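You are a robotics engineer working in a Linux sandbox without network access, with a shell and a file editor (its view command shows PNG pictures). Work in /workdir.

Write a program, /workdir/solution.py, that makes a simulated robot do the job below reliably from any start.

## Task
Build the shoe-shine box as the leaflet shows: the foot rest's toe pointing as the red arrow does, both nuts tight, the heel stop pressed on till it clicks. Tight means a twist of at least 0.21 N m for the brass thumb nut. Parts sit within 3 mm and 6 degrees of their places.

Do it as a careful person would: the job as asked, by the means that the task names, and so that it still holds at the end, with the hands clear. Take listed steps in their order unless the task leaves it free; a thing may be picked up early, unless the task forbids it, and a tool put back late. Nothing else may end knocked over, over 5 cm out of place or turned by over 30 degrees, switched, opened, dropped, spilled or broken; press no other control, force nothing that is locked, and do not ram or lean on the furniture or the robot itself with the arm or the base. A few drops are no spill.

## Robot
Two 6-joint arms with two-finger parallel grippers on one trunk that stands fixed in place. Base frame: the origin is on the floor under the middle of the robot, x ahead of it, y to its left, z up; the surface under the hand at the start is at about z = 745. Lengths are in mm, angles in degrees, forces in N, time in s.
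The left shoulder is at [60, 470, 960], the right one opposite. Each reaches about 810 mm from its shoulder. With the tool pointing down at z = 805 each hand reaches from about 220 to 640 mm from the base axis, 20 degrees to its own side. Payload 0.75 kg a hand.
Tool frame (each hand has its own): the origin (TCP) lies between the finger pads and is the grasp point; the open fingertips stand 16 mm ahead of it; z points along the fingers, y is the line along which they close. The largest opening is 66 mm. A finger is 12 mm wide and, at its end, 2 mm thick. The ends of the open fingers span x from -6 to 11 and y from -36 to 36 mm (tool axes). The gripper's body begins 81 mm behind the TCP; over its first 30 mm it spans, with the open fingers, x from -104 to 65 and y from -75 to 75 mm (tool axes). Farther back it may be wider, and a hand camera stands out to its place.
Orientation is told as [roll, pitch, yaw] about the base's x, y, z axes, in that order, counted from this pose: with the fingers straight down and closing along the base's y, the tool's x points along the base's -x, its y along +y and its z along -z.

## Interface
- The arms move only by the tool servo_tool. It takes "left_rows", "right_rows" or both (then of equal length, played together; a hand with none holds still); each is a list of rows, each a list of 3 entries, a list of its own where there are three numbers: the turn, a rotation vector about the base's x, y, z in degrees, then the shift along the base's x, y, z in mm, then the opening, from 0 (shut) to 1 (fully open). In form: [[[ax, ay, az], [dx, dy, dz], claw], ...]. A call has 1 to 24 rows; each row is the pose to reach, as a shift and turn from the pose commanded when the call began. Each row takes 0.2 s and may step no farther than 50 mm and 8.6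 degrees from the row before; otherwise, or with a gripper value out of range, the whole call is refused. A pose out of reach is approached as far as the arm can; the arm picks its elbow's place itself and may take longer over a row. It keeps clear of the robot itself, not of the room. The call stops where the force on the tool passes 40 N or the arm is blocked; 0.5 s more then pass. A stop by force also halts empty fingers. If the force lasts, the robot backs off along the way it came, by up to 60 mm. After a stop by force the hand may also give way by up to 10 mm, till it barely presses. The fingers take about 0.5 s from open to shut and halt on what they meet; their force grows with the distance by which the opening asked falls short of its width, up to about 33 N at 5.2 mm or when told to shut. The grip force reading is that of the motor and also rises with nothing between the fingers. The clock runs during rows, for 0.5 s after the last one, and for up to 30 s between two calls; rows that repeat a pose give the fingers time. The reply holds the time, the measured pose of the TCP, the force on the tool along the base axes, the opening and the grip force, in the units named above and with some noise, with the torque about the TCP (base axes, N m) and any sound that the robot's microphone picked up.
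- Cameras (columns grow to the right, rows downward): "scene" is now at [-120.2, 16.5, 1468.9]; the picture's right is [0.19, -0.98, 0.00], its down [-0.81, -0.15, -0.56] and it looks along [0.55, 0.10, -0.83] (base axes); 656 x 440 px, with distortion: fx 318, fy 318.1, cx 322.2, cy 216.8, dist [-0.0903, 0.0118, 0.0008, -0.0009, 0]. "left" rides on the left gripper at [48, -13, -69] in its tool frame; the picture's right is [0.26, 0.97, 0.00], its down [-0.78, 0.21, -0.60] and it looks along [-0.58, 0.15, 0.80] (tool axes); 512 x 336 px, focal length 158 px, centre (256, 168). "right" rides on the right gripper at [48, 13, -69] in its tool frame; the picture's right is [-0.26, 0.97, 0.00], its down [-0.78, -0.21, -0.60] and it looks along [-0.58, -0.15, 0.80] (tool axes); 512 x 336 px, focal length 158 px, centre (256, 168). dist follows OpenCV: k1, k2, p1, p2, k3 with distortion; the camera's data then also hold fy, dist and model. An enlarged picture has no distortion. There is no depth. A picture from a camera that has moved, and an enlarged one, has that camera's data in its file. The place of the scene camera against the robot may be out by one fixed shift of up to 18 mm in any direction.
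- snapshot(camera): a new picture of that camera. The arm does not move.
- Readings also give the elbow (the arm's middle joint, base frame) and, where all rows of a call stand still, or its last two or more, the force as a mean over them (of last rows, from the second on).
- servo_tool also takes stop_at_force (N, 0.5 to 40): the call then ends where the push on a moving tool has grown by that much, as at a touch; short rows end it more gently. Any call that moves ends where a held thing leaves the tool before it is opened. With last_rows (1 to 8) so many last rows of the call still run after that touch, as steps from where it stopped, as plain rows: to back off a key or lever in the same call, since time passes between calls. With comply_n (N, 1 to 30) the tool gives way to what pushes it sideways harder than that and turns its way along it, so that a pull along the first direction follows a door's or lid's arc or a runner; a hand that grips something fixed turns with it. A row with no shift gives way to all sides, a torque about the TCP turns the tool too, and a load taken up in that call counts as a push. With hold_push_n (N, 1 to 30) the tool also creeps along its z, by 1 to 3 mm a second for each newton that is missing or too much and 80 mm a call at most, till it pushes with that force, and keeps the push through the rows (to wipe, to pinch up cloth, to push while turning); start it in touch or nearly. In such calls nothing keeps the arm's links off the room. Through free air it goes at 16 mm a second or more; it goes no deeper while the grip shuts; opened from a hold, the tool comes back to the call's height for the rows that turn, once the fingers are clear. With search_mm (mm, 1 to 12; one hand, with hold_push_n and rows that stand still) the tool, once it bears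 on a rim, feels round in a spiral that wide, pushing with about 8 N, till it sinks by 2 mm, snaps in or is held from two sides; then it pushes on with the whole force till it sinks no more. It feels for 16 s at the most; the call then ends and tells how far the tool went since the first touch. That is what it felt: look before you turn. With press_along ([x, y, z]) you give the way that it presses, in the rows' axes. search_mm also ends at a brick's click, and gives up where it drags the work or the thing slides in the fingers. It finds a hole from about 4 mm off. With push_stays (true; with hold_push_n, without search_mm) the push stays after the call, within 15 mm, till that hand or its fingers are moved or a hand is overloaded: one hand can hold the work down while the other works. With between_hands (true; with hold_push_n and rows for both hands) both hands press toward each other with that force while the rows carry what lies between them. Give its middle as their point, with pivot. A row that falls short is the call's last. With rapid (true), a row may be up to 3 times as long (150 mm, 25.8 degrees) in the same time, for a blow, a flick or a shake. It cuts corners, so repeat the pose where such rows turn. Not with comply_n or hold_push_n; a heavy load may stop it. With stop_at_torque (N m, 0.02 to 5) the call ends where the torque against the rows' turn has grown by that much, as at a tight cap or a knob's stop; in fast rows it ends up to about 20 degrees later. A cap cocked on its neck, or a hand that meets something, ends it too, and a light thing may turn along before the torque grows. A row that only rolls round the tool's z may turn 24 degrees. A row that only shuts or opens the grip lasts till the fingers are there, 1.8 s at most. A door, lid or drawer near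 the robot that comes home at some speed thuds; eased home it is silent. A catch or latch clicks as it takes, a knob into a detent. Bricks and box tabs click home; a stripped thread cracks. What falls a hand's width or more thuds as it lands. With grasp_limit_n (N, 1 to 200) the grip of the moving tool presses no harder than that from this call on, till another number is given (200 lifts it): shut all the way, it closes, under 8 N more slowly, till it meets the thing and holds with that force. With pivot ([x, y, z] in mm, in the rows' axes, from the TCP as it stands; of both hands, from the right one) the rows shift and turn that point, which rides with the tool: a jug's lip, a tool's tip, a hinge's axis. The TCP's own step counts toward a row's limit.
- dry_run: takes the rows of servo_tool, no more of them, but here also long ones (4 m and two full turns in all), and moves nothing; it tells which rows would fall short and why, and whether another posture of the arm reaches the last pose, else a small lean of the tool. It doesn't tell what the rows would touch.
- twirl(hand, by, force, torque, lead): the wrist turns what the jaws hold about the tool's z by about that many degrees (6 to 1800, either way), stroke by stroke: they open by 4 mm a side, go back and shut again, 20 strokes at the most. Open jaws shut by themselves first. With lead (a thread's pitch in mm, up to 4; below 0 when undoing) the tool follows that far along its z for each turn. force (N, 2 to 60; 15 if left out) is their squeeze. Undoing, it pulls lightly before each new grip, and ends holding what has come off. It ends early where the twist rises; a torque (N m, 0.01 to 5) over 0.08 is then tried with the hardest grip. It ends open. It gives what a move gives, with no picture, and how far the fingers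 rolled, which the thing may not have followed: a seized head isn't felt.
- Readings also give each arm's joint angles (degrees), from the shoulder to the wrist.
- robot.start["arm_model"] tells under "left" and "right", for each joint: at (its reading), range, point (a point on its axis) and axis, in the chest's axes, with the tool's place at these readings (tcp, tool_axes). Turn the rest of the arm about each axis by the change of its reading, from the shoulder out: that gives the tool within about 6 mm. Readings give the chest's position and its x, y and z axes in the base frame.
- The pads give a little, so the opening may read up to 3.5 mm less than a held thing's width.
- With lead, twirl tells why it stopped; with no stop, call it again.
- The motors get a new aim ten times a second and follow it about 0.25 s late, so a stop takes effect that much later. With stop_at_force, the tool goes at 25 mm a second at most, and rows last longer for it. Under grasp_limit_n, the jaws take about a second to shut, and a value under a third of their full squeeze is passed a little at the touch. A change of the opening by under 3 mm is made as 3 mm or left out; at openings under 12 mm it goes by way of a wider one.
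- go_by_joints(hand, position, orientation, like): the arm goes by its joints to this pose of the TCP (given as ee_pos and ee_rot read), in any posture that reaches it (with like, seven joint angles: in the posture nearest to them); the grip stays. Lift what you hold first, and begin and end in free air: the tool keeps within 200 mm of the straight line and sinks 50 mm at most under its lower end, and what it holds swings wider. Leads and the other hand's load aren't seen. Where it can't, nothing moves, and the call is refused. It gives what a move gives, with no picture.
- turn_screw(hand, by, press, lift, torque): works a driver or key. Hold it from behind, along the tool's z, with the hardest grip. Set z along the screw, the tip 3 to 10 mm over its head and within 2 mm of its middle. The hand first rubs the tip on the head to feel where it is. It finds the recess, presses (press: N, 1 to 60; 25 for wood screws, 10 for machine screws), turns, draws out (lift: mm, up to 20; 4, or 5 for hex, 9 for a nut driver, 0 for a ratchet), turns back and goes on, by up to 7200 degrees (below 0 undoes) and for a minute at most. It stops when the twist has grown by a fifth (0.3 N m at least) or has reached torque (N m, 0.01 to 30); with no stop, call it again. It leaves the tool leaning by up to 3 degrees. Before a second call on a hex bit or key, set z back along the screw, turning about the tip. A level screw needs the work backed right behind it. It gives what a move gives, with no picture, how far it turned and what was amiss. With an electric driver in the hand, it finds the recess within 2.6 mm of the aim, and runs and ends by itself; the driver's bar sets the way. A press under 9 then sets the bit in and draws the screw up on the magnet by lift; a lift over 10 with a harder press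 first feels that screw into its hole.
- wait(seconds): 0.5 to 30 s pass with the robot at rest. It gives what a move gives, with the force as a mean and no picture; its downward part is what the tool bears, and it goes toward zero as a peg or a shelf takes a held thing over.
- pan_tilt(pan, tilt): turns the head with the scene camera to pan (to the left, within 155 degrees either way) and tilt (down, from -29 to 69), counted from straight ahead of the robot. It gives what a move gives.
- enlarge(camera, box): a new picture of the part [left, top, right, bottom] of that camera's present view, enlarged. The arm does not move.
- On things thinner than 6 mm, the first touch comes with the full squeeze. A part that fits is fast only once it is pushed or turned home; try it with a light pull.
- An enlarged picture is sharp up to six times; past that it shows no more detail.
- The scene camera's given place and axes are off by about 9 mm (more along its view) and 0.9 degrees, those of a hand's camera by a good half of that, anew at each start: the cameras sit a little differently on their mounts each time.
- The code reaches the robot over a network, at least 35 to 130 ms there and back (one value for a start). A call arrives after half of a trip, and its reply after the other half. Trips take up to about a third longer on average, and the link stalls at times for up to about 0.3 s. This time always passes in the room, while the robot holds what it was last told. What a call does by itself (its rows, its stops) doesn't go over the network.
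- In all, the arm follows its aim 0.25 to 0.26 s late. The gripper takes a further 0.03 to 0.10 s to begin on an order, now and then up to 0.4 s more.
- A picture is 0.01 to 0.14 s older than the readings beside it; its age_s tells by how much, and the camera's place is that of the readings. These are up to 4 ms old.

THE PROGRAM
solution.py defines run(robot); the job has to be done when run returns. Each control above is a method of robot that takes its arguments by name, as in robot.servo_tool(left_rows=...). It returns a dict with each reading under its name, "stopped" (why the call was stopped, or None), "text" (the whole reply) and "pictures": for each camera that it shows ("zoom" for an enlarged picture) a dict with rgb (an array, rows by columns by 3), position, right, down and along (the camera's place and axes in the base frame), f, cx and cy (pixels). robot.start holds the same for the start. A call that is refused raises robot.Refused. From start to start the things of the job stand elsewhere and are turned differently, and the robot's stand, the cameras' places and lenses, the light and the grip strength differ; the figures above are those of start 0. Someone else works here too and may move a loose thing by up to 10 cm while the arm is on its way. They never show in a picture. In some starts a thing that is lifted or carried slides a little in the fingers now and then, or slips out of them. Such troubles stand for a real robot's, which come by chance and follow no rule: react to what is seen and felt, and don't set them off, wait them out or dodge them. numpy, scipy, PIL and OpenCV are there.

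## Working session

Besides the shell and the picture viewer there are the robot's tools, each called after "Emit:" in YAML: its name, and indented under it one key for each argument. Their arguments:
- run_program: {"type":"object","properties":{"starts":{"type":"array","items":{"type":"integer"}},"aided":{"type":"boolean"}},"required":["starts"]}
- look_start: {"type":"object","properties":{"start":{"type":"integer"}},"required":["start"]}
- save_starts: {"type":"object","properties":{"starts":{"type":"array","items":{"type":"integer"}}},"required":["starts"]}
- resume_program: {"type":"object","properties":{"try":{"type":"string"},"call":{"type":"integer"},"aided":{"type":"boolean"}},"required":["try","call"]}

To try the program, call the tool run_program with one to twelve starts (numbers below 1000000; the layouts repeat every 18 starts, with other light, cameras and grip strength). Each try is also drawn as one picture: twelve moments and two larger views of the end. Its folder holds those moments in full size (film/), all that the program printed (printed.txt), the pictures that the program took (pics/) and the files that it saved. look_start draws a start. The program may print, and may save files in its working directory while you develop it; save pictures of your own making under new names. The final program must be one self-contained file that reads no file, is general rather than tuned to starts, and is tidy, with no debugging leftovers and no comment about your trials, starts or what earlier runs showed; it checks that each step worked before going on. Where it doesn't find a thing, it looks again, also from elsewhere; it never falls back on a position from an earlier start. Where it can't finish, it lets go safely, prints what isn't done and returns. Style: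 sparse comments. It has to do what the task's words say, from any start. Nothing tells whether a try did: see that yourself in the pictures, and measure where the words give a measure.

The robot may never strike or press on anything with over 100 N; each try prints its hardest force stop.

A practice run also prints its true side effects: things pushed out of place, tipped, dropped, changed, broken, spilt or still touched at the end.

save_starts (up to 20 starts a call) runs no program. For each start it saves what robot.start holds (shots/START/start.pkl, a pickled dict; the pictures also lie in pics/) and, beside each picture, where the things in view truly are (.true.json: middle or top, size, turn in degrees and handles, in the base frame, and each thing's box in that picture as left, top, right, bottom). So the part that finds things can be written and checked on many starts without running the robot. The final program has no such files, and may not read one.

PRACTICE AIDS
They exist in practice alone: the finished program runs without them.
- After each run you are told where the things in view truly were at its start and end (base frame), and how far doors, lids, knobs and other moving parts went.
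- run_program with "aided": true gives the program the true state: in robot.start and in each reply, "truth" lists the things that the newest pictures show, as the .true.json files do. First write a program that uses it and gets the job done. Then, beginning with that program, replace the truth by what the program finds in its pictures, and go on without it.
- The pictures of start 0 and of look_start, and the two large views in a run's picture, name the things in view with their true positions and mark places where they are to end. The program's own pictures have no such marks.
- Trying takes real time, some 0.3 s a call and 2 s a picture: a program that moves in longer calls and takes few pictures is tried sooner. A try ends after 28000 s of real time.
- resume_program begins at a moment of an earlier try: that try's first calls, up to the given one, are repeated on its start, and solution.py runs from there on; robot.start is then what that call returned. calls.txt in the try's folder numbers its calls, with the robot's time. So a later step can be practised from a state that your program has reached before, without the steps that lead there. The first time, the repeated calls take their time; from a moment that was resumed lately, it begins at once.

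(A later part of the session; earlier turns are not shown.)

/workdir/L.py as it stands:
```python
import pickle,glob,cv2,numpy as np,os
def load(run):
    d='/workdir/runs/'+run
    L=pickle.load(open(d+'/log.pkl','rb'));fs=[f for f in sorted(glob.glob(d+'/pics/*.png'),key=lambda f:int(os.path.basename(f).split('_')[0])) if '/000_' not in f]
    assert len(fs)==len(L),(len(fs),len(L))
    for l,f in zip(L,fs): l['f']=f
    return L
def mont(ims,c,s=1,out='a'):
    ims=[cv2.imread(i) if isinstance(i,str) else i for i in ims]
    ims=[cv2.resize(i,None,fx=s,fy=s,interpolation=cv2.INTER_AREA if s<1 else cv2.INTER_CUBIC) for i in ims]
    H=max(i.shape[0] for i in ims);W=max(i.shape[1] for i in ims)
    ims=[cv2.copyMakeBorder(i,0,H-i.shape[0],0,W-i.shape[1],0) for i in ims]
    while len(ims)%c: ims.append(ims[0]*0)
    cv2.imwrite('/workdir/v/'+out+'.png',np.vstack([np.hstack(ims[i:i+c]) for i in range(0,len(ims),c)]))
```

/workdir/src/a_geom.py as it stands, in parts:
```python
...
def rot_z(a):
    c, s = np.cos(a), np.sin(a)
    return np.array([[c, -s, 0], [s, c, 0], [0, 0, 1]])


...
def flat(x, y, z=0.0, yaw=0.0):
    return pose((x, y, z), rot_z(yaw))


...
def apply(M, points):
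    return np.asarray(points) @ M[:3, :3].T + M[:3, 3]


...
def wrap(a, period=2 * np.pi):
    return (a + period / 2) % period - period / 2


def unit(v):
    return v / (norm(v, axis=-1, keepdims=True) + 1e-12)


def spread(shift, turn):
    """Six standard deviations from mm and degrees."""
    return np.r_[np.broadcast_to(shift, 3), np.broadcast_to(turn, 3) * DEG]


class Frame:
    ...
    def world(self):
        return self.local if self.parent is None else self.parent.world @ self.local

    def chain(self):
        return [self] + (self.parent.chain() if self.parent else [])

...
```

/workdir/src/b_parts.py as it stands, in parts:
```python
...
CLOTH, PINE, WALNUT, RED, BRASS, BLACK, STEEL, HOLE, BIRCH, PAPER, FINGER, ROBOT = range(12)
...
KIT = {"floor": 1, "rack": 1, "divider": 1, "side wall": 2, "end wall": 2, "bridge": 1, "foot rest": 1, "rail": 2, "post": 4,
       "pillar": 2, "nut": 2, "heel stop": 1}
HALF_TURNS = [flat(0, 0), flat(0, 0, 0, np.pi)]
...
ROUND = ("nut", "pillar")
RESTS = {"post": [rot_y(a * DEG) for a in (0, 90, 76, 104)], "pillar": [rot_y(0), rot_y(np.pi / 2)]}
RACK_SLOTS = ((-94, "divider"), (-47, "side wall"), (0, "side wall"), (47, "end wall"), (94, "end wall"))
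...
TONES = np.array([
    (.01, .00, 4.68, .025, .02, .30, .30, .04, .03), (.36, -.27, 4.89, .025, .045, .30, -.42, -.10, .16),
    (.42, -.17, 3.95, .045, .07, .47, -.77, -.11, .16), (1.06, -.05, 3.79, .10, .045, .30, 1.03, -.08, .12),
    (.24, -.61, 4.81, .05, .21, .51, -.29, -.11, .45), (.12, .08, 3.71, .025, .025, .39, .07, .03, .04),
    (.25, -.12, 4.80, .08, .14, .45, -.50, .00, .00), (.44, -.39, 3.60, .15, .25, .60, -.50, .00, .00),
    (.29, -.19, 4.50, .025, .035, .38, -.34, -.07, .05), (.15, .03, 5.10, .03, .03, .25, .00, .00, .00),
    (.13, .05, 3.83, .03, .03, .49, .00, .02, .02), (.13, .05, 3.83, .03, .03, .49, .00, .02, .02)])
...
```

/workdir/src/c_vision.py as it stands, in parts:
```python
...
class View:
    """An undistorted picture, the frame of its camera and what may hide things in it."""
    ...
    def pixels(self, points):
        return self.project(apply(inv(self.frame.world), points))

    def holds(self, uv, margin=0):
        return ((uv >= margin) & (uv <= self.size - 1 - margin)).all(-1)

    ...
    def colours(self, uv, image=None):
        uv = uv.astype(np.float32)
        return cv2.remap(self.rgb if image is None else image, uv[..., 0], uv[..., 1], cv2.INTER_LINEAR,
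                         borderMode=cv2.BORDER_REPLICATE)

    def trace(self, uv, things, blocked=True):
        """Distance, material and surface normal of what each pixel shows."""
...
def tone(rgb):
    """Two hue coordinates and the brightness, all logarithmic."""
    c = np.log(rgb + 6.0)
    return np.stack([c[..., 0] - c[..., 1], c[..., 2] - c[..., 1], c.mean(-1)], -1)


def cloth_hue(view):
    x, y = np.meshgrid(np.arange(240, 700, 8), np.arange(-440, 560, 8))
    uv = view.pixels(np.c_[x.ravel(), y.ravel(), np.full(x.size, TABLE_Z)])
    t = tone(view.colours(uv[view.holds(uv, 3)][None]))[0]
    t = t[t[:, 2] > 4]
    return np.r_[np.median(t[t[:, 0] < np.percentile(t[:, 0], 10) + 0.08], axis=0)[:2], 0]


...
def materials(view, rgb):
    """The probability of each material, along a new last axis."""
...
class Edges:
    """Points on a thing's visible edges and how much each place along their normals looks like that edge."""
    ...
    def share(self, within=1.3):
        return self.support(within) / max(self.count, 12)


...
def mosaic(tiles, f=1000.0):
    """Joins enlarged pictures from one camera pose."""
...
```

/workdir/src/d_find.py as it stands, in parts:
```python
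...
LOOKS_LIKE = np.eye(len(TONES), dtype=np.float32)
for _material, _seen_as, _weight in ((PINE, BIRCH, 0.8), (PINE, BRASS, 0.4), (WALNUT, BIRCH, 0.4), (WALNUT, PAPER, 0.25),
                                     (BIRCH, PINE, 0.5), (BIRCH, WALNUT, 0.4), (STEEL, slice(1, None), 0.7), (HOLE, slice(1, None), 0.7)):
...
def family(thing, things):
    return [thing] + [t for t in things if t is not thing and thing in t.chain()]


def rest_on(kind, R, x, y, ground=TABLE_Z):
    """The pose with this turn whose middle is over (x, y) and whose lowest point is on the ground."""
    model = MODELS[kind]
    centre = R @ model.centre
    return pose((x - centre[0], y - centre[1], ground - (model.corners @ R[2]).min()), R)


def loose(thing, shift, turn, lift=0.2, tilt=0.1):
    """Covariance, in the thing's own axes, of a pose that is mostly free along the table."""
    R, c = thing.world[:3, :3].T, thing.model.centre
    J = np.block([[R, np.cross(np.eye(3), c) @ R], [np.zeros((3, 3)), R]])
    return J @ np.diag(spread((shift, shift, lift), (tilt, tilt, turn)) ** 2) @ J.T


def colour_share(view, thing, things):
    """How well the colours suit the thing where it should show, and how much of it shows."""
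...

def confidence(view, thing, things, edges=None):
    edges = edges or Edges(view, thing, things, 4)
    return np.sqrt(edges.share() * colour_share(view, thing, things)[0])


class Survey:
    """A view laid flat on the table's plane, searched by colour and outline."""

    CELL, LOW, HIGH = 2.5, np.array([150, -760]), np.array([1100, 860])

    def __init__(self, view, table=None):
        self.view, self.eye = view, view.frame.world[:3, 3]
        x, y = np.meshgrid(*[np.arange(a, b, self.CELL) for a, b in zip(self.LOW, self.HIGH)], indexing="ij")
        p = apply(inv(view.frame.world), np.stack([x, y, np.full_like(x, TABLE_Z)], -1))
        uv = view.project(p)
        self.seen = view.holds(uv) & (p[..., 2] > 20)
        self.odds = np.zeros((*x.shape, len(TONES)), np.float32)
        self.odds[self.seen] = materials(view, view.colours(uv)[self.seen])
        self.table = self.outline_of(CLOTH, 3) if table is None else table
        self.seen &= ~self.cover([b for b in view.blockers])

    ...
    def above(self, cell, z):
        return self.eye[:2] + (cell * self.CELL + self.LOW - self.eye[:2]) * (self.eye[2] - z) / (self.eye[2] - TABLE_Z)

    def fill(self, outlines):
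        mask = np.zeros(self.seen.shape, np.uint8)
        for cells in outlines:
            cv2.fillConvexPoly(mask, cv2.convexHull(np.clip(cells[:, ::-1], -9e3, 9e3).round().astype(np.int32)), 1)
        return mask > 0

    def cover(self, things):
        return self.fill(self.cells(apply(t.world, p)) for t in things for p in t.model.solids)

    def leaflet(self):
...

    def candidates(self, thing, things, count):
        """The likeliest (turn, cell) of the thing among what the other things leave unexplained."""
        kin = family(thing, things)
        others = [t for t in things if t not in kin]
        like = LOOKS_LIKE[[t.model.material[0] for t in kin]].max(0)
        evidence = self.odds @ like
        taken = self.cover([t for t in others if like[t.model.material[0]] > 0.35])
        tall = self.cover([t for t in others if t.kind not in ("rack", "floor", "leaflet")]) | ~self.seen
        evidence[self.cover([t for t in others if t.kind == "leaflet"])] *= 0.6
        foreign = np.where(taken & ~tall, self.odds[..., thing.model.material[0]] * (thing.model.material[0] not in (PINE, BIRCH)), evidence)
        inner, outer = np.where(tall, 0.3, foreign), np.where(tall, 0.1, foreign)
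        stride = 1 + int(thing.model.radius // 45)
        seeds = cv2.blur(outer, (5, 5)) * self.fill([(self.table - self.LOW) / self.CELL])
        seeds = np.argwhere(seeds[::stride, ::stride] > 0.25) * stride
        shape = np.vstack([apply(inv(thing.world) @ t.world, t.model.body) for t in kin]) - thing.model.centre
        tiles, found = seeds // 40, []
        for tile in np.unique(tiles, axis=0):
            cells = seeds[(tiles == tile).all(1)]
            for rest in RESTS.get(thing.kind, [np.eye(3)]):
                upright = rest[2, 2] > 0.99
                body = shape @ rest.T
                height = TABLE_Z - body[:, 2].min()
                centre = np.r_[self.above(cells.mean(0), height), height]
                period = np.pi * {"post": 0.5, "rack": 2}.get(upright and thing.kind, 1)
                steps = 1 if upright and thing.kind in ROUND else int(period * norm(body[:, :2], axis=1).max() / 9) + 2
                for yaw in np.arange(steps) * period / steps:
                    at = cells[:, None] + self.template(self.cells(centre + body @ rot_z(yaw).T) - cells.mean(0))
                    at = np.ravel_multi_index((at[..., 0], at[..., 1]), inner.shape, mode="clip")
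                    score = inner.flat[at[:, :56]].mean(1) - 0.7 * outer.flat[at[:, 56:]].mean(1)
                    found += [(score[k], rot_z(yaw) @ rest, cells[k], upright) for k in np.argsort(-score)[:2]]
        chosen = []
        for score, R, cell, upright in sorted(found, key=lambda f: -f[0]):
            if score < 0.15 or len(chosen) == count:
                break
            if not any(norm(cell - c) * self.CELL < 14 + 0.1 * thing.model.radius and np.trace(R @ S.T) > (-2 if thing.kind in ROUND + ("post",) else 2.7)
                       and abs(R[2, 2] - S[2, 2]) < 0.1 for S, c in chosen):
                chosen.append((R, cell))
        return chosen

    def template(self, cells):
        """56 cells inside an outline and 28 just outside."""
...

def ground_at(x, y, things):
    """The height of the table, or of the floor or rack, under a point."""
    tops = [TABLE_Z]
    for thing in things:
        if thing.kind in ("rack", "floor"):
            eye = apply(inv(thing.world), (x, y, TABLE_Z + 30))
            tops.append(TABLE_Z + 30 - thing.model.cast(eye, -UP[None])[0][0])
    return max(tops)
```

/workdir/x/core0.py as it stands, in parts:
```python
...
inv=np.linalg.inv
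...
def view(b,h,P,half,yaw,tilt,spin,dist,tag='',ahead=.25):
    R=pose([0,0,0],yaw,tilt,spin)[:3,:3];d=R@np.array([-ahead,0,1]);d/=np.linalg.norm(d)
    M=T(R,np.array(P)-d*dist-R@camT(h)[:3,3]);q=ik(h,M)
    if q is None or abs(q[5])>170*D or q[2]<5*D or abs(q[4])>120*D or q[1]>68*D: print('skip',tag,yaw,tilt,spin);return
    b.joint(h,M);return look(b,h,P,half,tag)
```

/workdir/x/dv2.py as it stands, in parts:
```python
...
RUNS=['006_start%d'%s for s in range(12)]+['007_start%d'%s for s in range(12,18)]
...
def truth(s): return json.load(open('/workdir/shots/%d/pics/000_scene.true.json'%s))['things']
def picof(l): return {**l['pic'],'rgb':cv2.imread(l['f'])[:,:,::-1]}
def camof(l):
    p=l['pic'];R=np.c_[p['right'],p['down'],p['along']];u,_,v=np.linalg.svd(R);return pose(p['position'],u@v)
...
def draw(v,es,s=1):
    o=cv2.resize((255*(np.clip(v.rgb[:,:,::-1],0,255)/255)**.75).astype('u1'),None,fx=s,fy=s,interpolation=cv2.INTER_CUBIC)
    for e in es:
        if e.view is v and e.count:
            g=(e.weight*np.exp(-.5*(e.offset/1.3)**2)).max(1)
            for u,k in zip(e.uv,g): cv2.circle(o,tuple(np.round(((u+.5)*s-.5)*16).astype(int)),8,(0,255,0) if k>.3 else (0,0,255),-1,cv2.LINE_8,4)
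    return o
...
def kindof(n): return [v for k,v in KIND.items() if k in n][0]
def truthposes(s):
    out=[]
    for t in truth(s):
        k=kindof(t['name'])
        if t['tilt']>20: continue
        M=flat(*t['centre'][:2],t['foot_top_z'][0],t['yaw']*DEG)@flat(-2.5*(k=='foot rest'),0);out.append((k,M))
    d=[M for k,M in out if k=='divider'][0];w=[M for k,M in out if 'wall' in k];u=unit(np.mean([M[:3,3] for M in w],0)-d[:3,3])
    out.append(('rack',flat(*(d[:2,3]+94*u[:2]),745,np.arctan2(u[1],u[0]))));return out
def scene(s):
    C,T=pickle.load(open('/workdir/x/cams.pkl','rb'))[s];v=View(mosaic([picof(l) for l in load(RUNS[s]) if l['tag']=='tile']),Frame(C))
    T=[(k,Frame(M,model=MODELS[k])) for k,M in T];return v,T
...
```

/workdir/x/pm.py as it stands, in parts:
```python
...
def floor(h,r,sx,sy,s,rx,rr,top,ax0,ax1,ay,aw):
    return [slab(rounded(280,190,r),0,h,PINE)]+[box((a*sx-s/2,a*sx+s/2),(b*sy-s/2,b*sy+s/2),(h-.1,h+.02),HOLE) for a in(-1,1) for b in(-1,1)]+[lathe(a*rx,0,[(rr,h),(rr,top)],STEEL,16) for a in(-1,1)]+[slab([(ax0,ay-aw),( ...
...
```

View /workdir/v/a.png

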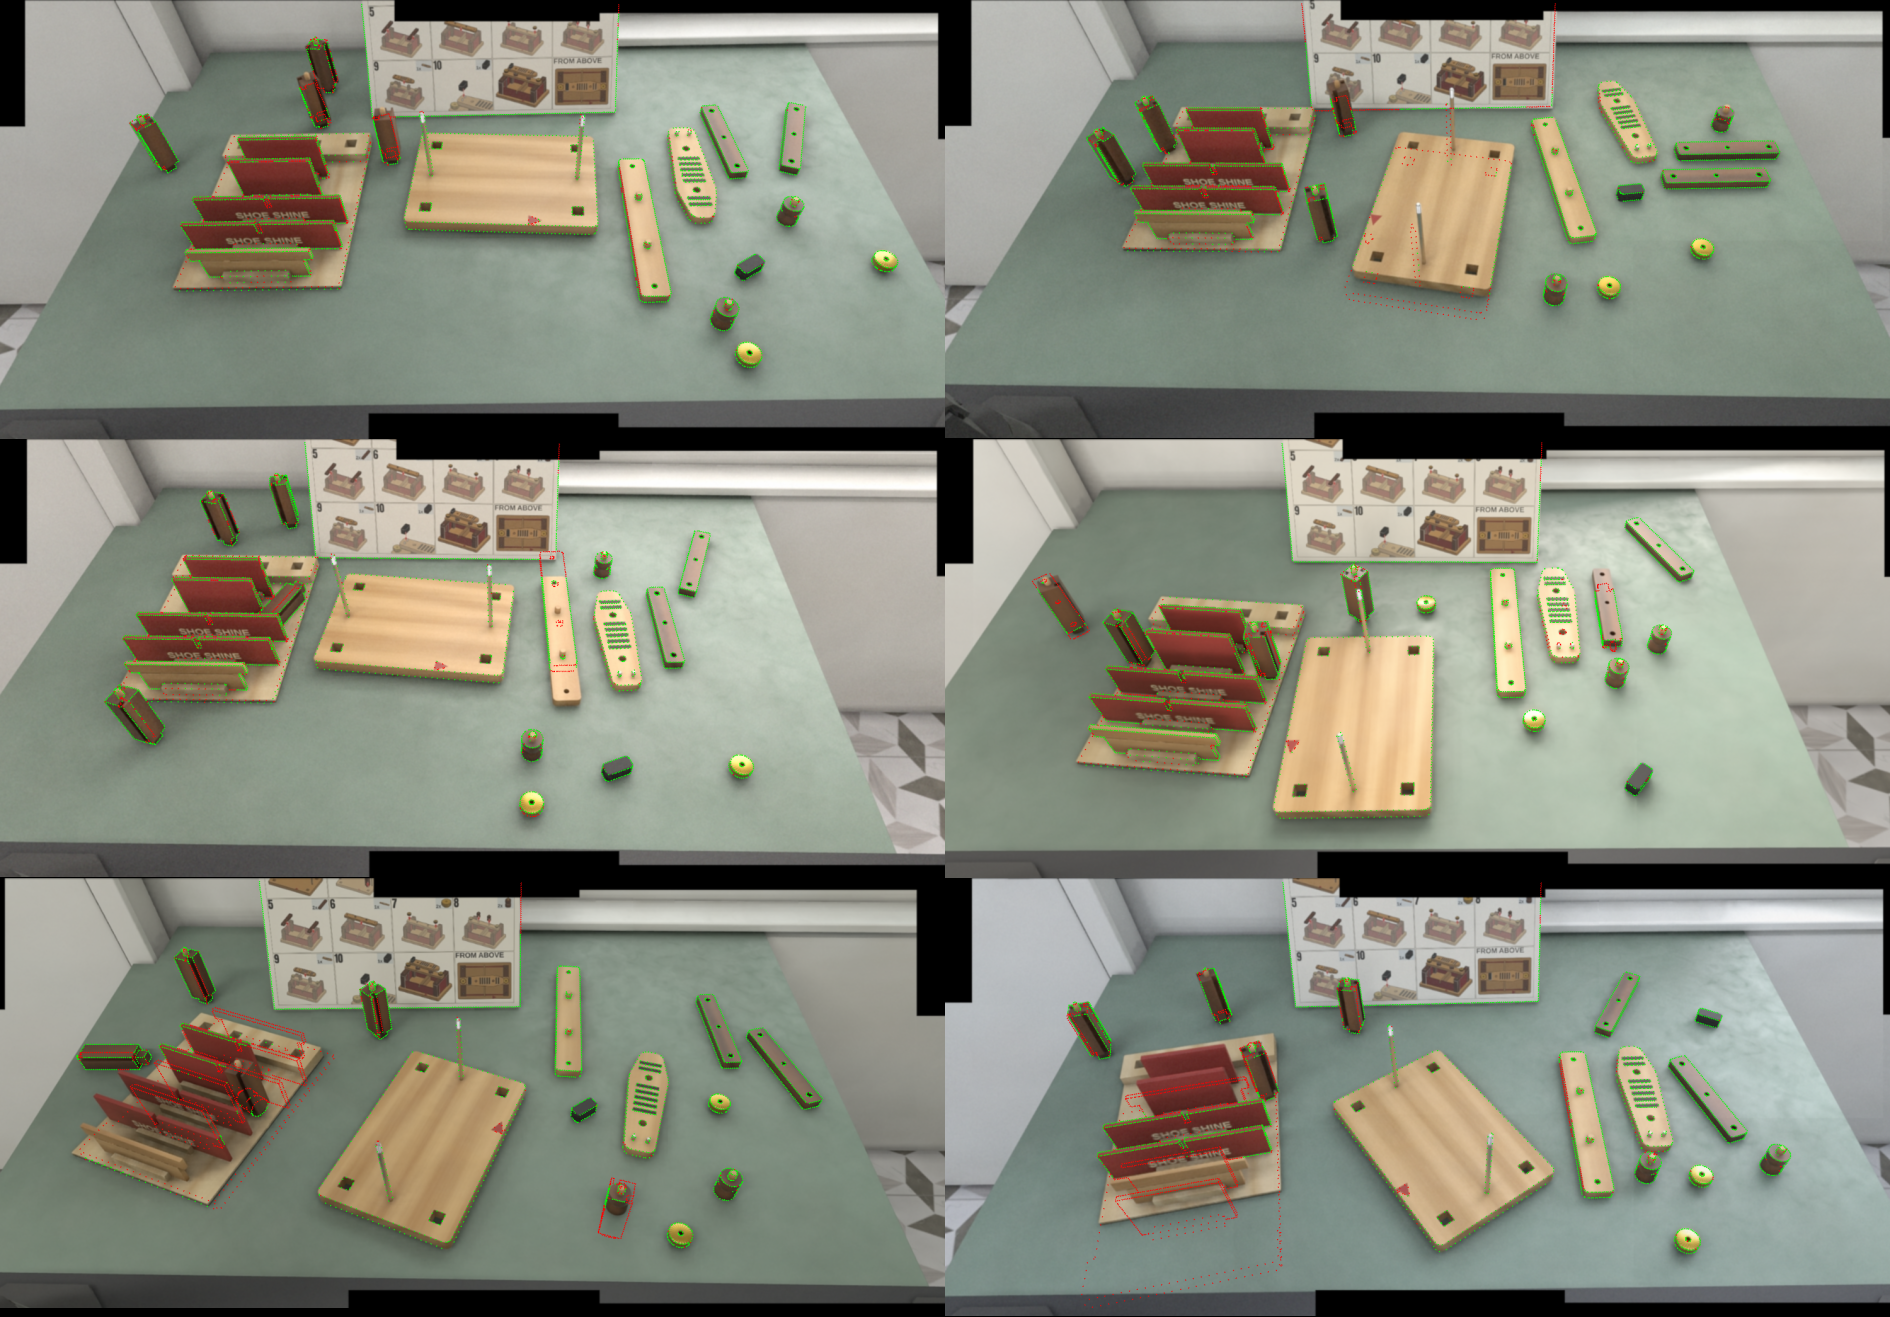

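```bash
cd /workdir; export OMP_NUM_THREADS=1 OPENBLAS_NUM_THREADS=1
cat > t16.py <<'E'
exec(open('x/dv2.py').read())
for s in (1,3,7,13,8):
    v,T=scene(s);v.cloth=cloth_hue(v)
    for k,F in T:
        if k in('rail','foot rest'):
            P=apply(F.world,[(0,y,14) for y in(-45,-30,30,45)] if k=='rail' else [(x,y,13) for x in(-60,-35) for y in(-9,9)])
            c=v.colours(v.pixels(P)[None])[0];t=tone(c)-v.cloth;print(s,k,c.mean(0).round(),t.mean(0),materials(v,c).mean(0)[[PINE,WALNUT,BRASS,BIRCH,PAPER]])
E
python3 t16.py
```

```text
1 rail [174. 138. 113.] [ 0.29 -0.02  4.98] [0.02 0.89 0.01 0.02 0.06]
1 rail [203. 164. 138.] [0.27 0.   5.15] [0.04 0.7  0.01 0.02 0.23]
1 foot rest [255. 216. 152.] [ 0.23 -0.17  5.34] [0.16 0.   0.08 0.76 0.  ]
3 rail [195. 156. 134.] [0.26 0.   5.11] [0.03 0.58 0.01 0.02 0.36]
3 rail [201. 159. 135.] [ 0.27 -0.01  5.13] [0.05 0.64 0.02 0.03 0.25]
3 foot rest [253. 225. 166.] [ 0.16 -0.15  5.38] [0.02 0.   0.67 0.3  0.01]
7 rail [172. 140. 125.] [0.28 0.   5.01] [0.02 0.85 0.01 0.01 0.12]
7 rail [190. 155. 135.] [ 0.29 -0.01  5.1 ] [0.04 0.8  0.01 0.02 0.12]
7 foot rest [254. 217. 158.] [ 0.24 -0.19  5.36] [0.28 0.   0.08 0.64 0.  ]
13 rail [186. 156. 138.] [0.26 0.01 5.1 ] [0.02 0.61 0.01 0.02 0.34]
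13 rail [210. 178. 158.] [0.26 0.02 5.23] [0.03 0.43 0.02 0.01 0.5 ]
13 foot rest [255. 239. 185.] [ 0.16 -0.12  5.44] [0.02 0.   0.66 0.29 0.04]
8 rail [130. 111.  98.] [ 0.31 -0.03  4.77] [0.01 0.95 0.   0.01 0.02]
8 rail [139. 115.  99.] [ 0.33 -0.05  4.81] [0.01 0.97 0.   0.01 0.01]
8 foot rest [221. 188. 142.] [ 0.3  -0.19  5.23] [0.93 0.   0.   0.07 0.  ]
```

```bash
cd /workdir; export OMP_NUM_THREADS=1 OPENBLAS_NUM_THREADS=1
python3 - <<'E'
p='/workdir/src/b_parts.py';s=open(p).read()
s=s.replace("(.42, -.17, 3.95, .045, .07, .47,","(.42, -.17, 3.95, .04, .06, .65,").replace("4.89, .025, .045, .30,","4.89, .03, .045, .36,").replace("(.15, .03, 5.10, .03, .03, .25,","(.15, .03, 5.10, .022, .03, .25,")
open(p,'w').write(s)
p='/workdir/src/d_find.py';s=open(p).read()
a=s.index('    def candidates(');b=s.index('def ground_at')
s=s[:a]+'''    def candidates(self, thing, things, count):
        """The likeliest (turn, cell) of the thing among what the other things leave unexplained."""
        kin = family(thing, things)
        others = [t for t in things if t not in kin]
        own = thing.model.material[0]
        evidence = self.odds @ LOOKS_LIKE[[t.model.material[0] for t in kin]].max(0)
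        evidence *= 1 - 0.4 * self.cover([t for t in others if t.kind == "leaflet"])
        evidence = np.where(self.cover([t for t in others if t.kind in ("rack", "floor")]),
                            self.odds[..., own] * (1, 0.3)[own in (PINE, BIRCH)], evidence)
        hidden = self.cover([t for t in others if t.kind not in ("rack", "floor", "leaflet")]) | ~self.seen
        inner, outer = (cv2.blur(np.where(hidden, fill, evidence), (2, 2)) for fill in (0.3, 0.1))
        stride = 1 + (thing.model.radius > 40) + (thing.model.radius > 140)
        seeds = cv2.blur(outer, (5, 5)) * self.fill([(self.table - self.LOW) / self.CELL])
        seeds = np.argwhere(seeds[::stride, ::stride] > 0.25) * stride
        shape = np.vstack([apply(inv(thing.world) @ t.world, t.model.body) for t in kin]) - thing.model.centre
        tiles, found = seeds // 40, []
        for tile in np.unique(tiles, axis=0):
            cells = seeds[(tiles == tile).all(1)]
            for rest in RESTS.get(thing.kind, [np.eye(3)]):
                upright, body = rest[2, 2] > 0.99, shape @ rest.T
                height = TABLE_Z - body[:, 2].min()
                centre = np.r_[self.above(cells.mean(0), height), height]
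                period = np.pi * {"post": 0.5, "rack": 2}.get(upright and thing.kind, 1)
                steps = 1 if upright and thing.kind in ROUND else int(period * norm(body[:, :2], axis=1).max() / (4 + 2 * stride)) + 2
                for yaw in np.arange(steps) * period / steps:
                    at = cells[:, None] + self.template(self.cells(centre + body @ rot_z(yaw).T) - cells.mean(0), 1 + stride / 2)
                    at = np.ravel_multi_index((at[..., 0], at[..., 1]), inner.shape, mode="clip")
                    score = inner.take(at[:, :64]).mean(1) - 0.7 * outer.take(at[:, 64:]).mean(1)
                    found += [(score[k] + 0.04 * upright, rot_z(yaw) @ rest, cells[k]) for k in np.argsort(-score)[:2]]
        chosen = []
        for score, R, cell in sorted(found, key=lambda f: -f[0]):
            if score < 0.2 or len(chosen) == count:
                break
            near = [S for S, c in chosen if norm(cell - c) * self.CELL < 12 + 0.1 * thing.model.radius]
            if not any(abs(R[2, 2] - S[2, 2]) < 0.5 and (thing.kind in ROUND + ("post",) or np.trace(R @ S.T) > 2.5) for S in near):
                chosen.append((R, cell))
        return chosen

    @staticmethod
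    def template(cells, margin):
        """64 cells inside an outline and 32 just outside."""
        hull = cv2.convexHull(cells.astype(np.float32))[:, 0]
        hull = np.vstack([hull, hull[:1]])
        arc = np.r_[0, np.cumsum(norm(np.diff(hull, axis=0), axis=1))]
        ring = np.stack([np.interp(np.arange(32) * arc[-1] / 32, arc, c) for c in hull.T], 1)
        out = unit((np.roll(ring, -1, 0) - np.roll(ring, 1, 0))[:, ::-1] * [1, -1]) * margin
        return np.vstack([ring - out, 0.6 * ring + 0.4 * ring.mean(0), ring + 1.2 * out]).round().astype(int)

    def poses(self, thing, things, count):
        others = [t for t in things if thing not in t.chain()]
        for R, cell in self.candidates(thing, things, count):
            height = rest_on(thing.kind, R, 0, 0)[2, 3] + R[2] @ thing.model.centre
            for rise in (0, 6, 18, 21):
                x, y = self.above(cell, height + rise)
                if abs(ground_at(x, y, others) - TABLE_Z - rise) < 2 or rise == 0 and ground_at(x, y, others) < TABLE_Z + 7:
                    for turn in HALF_TURNS[:1 + (thing.kind in ("foot rest", "floor") or R[2, 2] < 0.9)]:
                        yield rest_on(thing.kind, turn[:3, :3] @ R, x, y, TABLE_Z + rise)


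def judge(thing, things, views, reach=None):
    """Fits the thing, with what it carries, to the views and tells from 0 to 1 how well it fits."""
    kin = family(thing, things)
    others = [t for t in things if t not in kin]
    tilt = np.arccos(np.clip(thing.world[2, 2], -1, 1))
    leaning = abs(wrap(tilt, np.pi / 2)) > 4 * DEG
    free = loose(thing, 5, 5 if thing.model.radius > 70 else 14, *((3, 6) if leaning else ()))
    edges, _ = fit([(v, t) for v in views for t in kin], {thing: free}, others + kin, reach, (4,))
    colours, shown = np.array([colour_share(e.view, e.thing, others + kin) for e in edges]).T
    if shown.max() < 0.1 or any(gap(thing.model, thing.world, t.model, t.world, 0) < -4.5 for t in others):
        return 0.0
    score = np.average(np.sqrt([e.share() for e in edges] * colours), weights=shown)
    return score * shown.max() ** 0.25 * (0.85 if leaning else 0.92 if tilt > 0.5 else 1)


def arrow_end(floor, views):
    spots = [apply(floor.world @ M, (47, -86.2, 18)) for M in HALF_TURNS]
    return np.argmax(sum(materials(v, v.colours(v.pixels(spots)[None]))[0, :, RED] * v.holds(v.pixels(spots)) for v in views))


def locate(lost, things, surveys):
    """Finds the lost things among the known ones, the surest first; returns those that stay lost."""
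    views, lost = [s.view for s in surveys], list(lost)
    for least in (0.66, 0.5, 0.4):
        known = [t for t in things if not set(lost) & set(t.chain())]
        options = []
        for thing in {t.kind: t for t in lost}.values():
            present, before = known + family(thing, things), thing.local
            count = 2 + 2 * sum(t.kind == thing.kind for t in lost) * (1 + (thing.kind in RESTS)) - (thing.model.radius > 150)
            for survey in surveys:
                for M in list(survey.poses(thing, present, count)):
                    thing.local = M
                    score = judge(thing, present, views, int(11 * survey.view.f / (survey.eye[2] - TABLE_Z)))
                    if score > least:
                        options.append((score + 0.0005 * thing.model.radius, thing.kind, thing.local, surveys[0].cover([thing])))
            thing.local = before
        taken = np.zeros_like(surveys[0].seen)
        for _, kind, M, mask in sorted(options, key=lambda o: -o[0]):
            thing = next((t for t in lost if t.kind == kind), None)
            if thing and (mask & taken).sum() < 0.4 * mask.sum():
                thing.local, taken = M, taken | mask
                lost.remove(thing)
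                if kind == "floor":
                    thing.local = M @ HALF_TURNS[arrow_end(thing, views)]
        if not lost:
            break
    return lost


'''+s[b:]
s=s.replace("(PINE, BRASS, 0.4)","(PINE, BRASS, 0.6)")
a=s.index('def confidence');b=s.index('class Survey');s=s[:a]+s[b:]
s=s.replace("self.cover([b for b in view.blockers])","self.cover(view.blockers)")
open(p,'w').write(s)
E
cat > t17.py <<'E'
exec(open('x/dv2.py').read())
def survey(s):
    L=[l for l in load(RUNS[s]) if l['tag']=='tile'];cam=Frame(camof(L[0]));v=View(mosaic([picof(l) for l in L]),cam);v.cloth=cloth_hue(v)
    t0=time.time();S=Survey(v);floor=Frame(np.eye(4),kind='floor')
    floor.local=next(S.poses(floor,[],1))
    es,_=fit([(v,floor)],{cam:spread((9,9,14),.7),floor:loose(floor,6,4)},[],25,(8,5,4))
    floor.local=floor.local@HALF_TURNS[arrow_end(floor,[v])]
    S=Survey(v);lf=Frame(S.leaflet(),kind='leaflet');fit([(v,lf)],{lf:loose(lf,12,1.5)},[],30,(6,))
    rack=Frame(np.eye(4),kind='rack');T=[floor,lf,rack]+[Frame(flat(x,0,6,np.pi/2),rack,kind=kk) for x,kk in RACK_SLOTS]
    lost=locate([rack],T,[S])
    fit([(v,t) for t in T],{cam:spread(3,.3),**{t:loose(t,2,1) for t in T[:3]}},T,None,(6,4));S=Survey(v,S.table)
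    P=[Frame(np.eye(4),kind=k) for k,n in list(KIT.items())[5:] for i in range(n)];T+=P
    lost+=locate(P,T,[S]);dt=time.time()-t0
    return v,T,[0 if t in lost else 1 if t.parent or t is lf else judge(t,T,[v]) for t in T],dt
ims=[]
for s in map(int,sys.argv[1:]):
    v,T,sc,dt=survey(s);tr=[(kindof(t['name']),np.array(t['centre'])) for t in truth(s)]
    f=[t for t in truthposes(s) if t[0]=='floor'][0][1];G=f@inv(T[0].world)
    out=[]
    for t,c in zip(T,sc):
        d=[norm(apply(G@t.world,t.model.centre)-p) for k,p in tr if k==t.kind]
        if t.parent is None and t.kind!='leaflet': out.append('%s %.2f'%(t.kind[:3],c)+(' !%d'%min(d) if d and min(d)>8 else ''))
    print(s,'%.0fs'%dt,*out)
    ims.append(draw(v,[Edges(v,t,T,4) for t in T])[:, 150:1650])
mont(ims,1 if len(ims)<3 else 2,1 if len(ims)<3 else .63)
E
python3 t17.py 0 1 2 3 4 5 6 7 8 & sleep 1; sed "s/else .63)/else .63,'b')/" t17.py > t18.py; python3 t18.py 9 10 11 12 13 14 15 16 17; wait
```

```text
0 14s flo 0.92 rac 0.77 bri 0.76 foo 0.87 rai 0.93 rai 0.90 pos 0.81 pos 0.74 pos 0.73 pos 0.54 pil 0.86 pil 0.84 nut 0.92 nut 0.90 hee 0.92
1 12s flo 0.88 rac 0.74 bri 0.74 foo 0.85 rai 0.88 rai 0.86 pos 0.80 pos 0.69 pos 0.66 !65 pos 0.00 !897 pil 0.80 pil 0.77 nut 0.80 nut 0.73 hee 0.79
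2 13s flo 0.91 rac 0.77 bri 0.83 foo 0.89 rai 0.90 rai 0.83 pos 0.81 pos 0.76 pos 0.64 pos 0.59 pil 0.81 pil 0.81 nut 0.88 nut 0.87 hee 0.86
3 14s flo 0.83 rac 0.75 bri 0.74 foo 0.67 rai 0.80 rai 0.79 pos 0.69 pos 0.63 pos 0.62 pos 0.51 !17 pil 0.72 pil 0.72 nut 0.75 nut 0.76 hee 0.68
4 14s flo 0.88 rac 0.74 bri 0.80 foo 0.87 rai 0.89 rai 0.83 pos 0.72 pos 0.72 pos 0.67 pos 0.65 pil 0.80 pil 0.77 nut 0.87 nut 0.79 hee 0.86
5 12s flo 0.88 rac 0.75 bri 0.89 foo 0.90 rai 0.95 rai 0.94 pos 0.83 pos 0.73 pos 0.73 !9 pos 0.72 pil 0.82 pil 0.82 nut 0.86 nut 0.85 hee 0.88
6 13s flo 0.92 rac 0.76 bri 0.84 foo 0.92 rai 0.94 rai 0.94 pos 0.77 pos 0.75 pos 0.68 pos 0.67 pil 0.86 pil 0.84 nut 0.86 nut 0.86 hee 0.90
7 14s flo 0.90 rac 0.77 bri 0.83 foo 0.88 rai 0.87 rai 0.86 pos 0.78 pos 0.74 pos 0.58 pos 0.56 !11 pil 0.80 pil 0.74 nut 0.89 nut 0.76 hee 0.85
8 14s flo 0.87 rac 0.76 bri 0.83 foo 0.87 rai 0.88 rai 0.87 pos 0.83 pos 0.81 pos 0.69 pos 0.67 pil 0.74 pil 0.76 nut 0.83 nut 0.84 hee 0.83
9 14s flo 0.89 rac 0.77 bri 0.84 foo 0.87 rai 0.90 rai 0.90 pos 0.78 pos 0.84 pos 0.72 pos 0.59 pil 0.78 pil 0.79 nut 0.89 nut 0.86 hee 0.89
10 13s flo 0.90 rac 0.79 bri 0.73 foo 0.92 rai 0.94 rai 0.94 pos 0.86 pos 0.79 pos 0.72 pos 0.73 pil 0.85 pil 0.85 nut 0.86 nut 0.79 hee 0.92
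11 12s flo 0.86 rac 0.73 bri 0.73 foo 0.88 rai 0.91 rai 0.91 pos 0.78 pos 0.76 pos 0.71 pos 0.71 pil 0.81 pil 0.80 nut 0.89 nut 0.81 hee 0.91
12 15s flo 0.80 rac 0.73 bri 0.69 foo 0.76 rai 0.93 rai 0.90 pos 0.69 pos 0.64 pos 0.59 pos 0.00 !847 pil 0.83 pil 0.80 nut 0.83 nut 0.77 hee 0.91
13 11s flo 0.89 rac 0.77 bri 0.80 foo 0.68 rai 0.81 rai 0.80 pos 0.71 pos 0.70 !10 pos 0.69 pos 0.69 pil 0.73 pil 0.71 nut 0.85 nut 0.81 hee 0.76
14 13s flo 0.90 rac 0.79 bri 0.83 foo 0.88 rai 0.90 rai 0.89 pos 0.78 pos 0.71 pos 0.69 pos 0.53 pil 0.83 pil 0.83 nut 0.89 nut 0.82 hee 0.92
15 14s flo 0.89 rac 0.77 bri 0.74 foo 0.88 rai 0.93 rai 0.91 pos 0.77 pos 0.70 pos 0.70 pos 0.74 pil 0.83 pil 0.83 nut 0.88 nut 0.87 hee 0.91
16 14s flo 0.89 rac 0.80 bri 0.90 foo 0.89 rai 0.94 rai 0.91 pos 0.74 pos 0.72 pos 0.68 pos 0.67 pil 0.84 pil 0.82 nut 0.90 nut 0.89 hee 0.93
17 14s flo 0.90 rac 0.79 bri 0.79 foo 0.89 rai 0.91 rai 0.90 pos 0.87 pos 0.74 pos 0.67 pos 0.59 !60 pil 0.82 pil 0.79 nut 0.81 nut 0.80 hee 0.82
```

```bash
cd /workdir; export OMP_NUM_THREADS=1 OPENBLAS_NUM_THREADS=1
python3 - <<'E'
import pickle,numpy as np,json
s=pickle.load(open('shots/0/start.pkl','rb'));print([k for k in s]);print({k:v for k,v in s['pictures']['scene'].items() if k!='rgb'});print({k:v for k,v in s['pictures']['left'].items() if k!='rgb'})
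for i in range(18):
    s=pickle.load(open('shots/%d/start.pkl'%i,'rb'));T=json.load(open('shots/%d/pics/000_scene.true.json'%i))['things']
    print(i,s['left_ee_pos'],s['right_ee_pos'],sorted([(int(np.hypot(t['centre'][0]-60,t['centre'][1]-470)),int(t['centre'][0]),int(t['centre'][1])) for t in T if 'post' in t['name']])[-1], round(s['pictures']['scene']['f']),round(s['pictures']['left']['f']))
E
tail -30 runs/006_start0/solution.py
```

```text
['stopped', 'text', 'time', 'left_ee_pos', 'left_ee_rot', 'left_wrist_force', 'left_wrist_torque', 'left_grip_width', 'left_grip_force', 'left_joint angles', 'left_elbow', 'right_ee_pos', 'right_ee_rot', 'right_wrist_force', 'right_wrist_torque', 'right_grip_width', 'right_grip_force', 'right_joint angles', 'right_elbow', 'chest position', 'chest axes', 'head pan, tilt', 'pictures', 'arm_model']
{'position': array([-120.2,   16.5, 1468.9]), 'right': array([ 0.1861, -0.9825,  0.    ]), 'down': array([-0.8142, -0.1542, -0.5597]), 'along': array([ 0.55  ,  0.1042, -0.8287]), 'f': 318.0, 'cx': 322.2, 'cy': 216.8, 'fy': 318.1, 'dist': array([-0.0903,  0.0118,  0.0008, -0.0009,  0.    ]), 'model': 'radial', 'age_s': 0.029}
{'position': array([ 324.8,  176.9, 1087.2]), 'right': array([-0.2518,  0.9677,  0.0161]), 'down': array([0.7859, 0.1947, 0.5869]), 'along': array([ 0.5648,  0.1605, -0.8095]), 'f': 157.8, 'cx': 256.0, 'cy': 168.0, 'age_s': 0.031}
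0 [371.5, 190.6, 1017.5] [325.9, -136.6, 1049.5] (671, 731, 453) 318 158
1 [323.8, 143.6, 990.4] [379.2, -173.5, 980.2] (646, 699, 567) 357 158
2 [313.3, 164.8, 1087.0] [377.5, -176.9, 981.2] (765, 814, 335) 301 158
3 [441.7, 352.5, 1009.1] [344.8, -68.5, 958.4] (759, 815, 555) 384 158
4 [365.3, 204.1, 1034.6] [271.3, -99.3, 1069.5] (738, 798, 437) 383 158
5 [321.2, 148.3, 1003.5] [371.7, -189.8, 1003.2] (660, 674, 226) 336 158
6 [313.4, 163.1, 1045.6] [369.0, -194.6, 992.4] (763, 790, 247) 348 158
7 [372.0, 244.0, 1062.2] [285.4, -36.2, 1051.9] (767, 825, 409) 359 158
8 [360.3, 211.2, 990.2] [328.7, -127.2, 1044.4] (739, 799, 473) 328 158
9 [277.5, 80.6, 1062.9] [371.6, -189.0, 1003.0] (765, 688, 33) 336 158
10 [352.5, 225.4, 1010.4] [338.1, -98.9, 1010.4] (768, 794, 243) 342 158
11 [334.6, 112.4, 1007.5] [386.3, -156.9, 959.3] (721, 752, 265) 381 158
12 [437.2, 260.8, 990.7] [382.2, -166.0, 985.4] (709, 763, 374) 336 158
13 [309.9, 171.3, 1054.9] [337.1, -102.9, 1016.9] (619, 589, 147) 325 158
14 [328.2, 132.0, 1008.0] [314.7, -160.9, 1031.5] (750, 777, 249) 315 158
15 [375.3, 183.7, 998.4] [325.4, -137.4, 1016.2] (751, 805, 368) 346 158
16 [386.0, 280.5, 1010.6] [337.8, -99.4, 1025.1] (659, 718, 515) 375 158
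17 [266.4, 113.5, 1060.5] [335.6, -107.9, 994.3] (673, 664, 173) 362 158
            b.snap('scene',tile(p,[x[0],y[0],745],[x[1],y[1],830]),'tile')
    rng=np.random.default_rng(int(c[0]))
    for h,g in(('left',1),('right',-1)):
        b.joint(h,pose([280,g*520,1020],-g*20))
        for w in (.4,.7,1.):
            b.rows(h,[b.cmd[h]]*3,grip=w);b.snap(h,[96,90,416,300],'finger')
        b.snap(h,tag='full')
        if h=='left':
            for P in([480,430,800],[720,400,800]):
                view(b,h,P,260,-5,20 if P[0]<600 else 35,0,330,'over')
        b.joint(h,pose([330,g*280,1040],-g*30))
        yaw=np.arctan2(c[1]-g*470,c[0]-60)/D;n=0
        for k in range(300):
            P=c+rng.uniform(-1,1,3)*[60,60,0];R=pose([0,0,0],yaw+rng.uniform(-30,30),rng.choice([0,0,10,25,40,55]),rng.uniform(-150,150) if n%2 else rng.uniform(-40,40))[:3,:3]
            d=R@np.array([-.25,0,1]);d/=np.linalg.norm(d);M=T(R,P-d*rng.uniform(260,380)-R@camT(h)[:3,3]);q=ik(h,M)
            if q is None or abs(q[5])>165*D or q[2]<8*D or abs(q[4])>120*D or q[4]<25*D or abs(q[3])>70*D or M[2,3]<960 or M[0,3]>520: continue
            b.joint(h,M);look(b,h,c,190,'floor');n+=1
            if n%4==0:
                for s in(1,-1):
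                    e=s*3*D*rng.choice([-1,1],6) if s==1 else -e
                    b.line(h,fk(h,q+e));b.line(h,M);look(b,h,c,190,'lash')
            if n==8: break
        if h=='left' and abs(c[0]-450)<2:
            P=np.array([260,130,1130.]);d=P-p['position'];d/=np.linalg.norm(d);z=np.cross(d,[0,0,1]);z/=np.linalg.norm(z)
            b.joint(h,pose(P+[30,0,0],-70,45))
            for x in(-d,np.cross(d,z),d):
                R=np.c_[x,np.cross(z,x),z];b.joint(h,T(R,P));b.snap('scene',tile(p,P+[-50,-20,-50],P+[50,120,50]),'side');b.snap('scene',tile(p,P+[-90,-20,-90],P+[90,300,90]),'side')
            b.joint(h,pose(P+[30,0,0],-70,45))
        b.joint(h,pose([200,g*700,1060],g*59))
    b.save()
```

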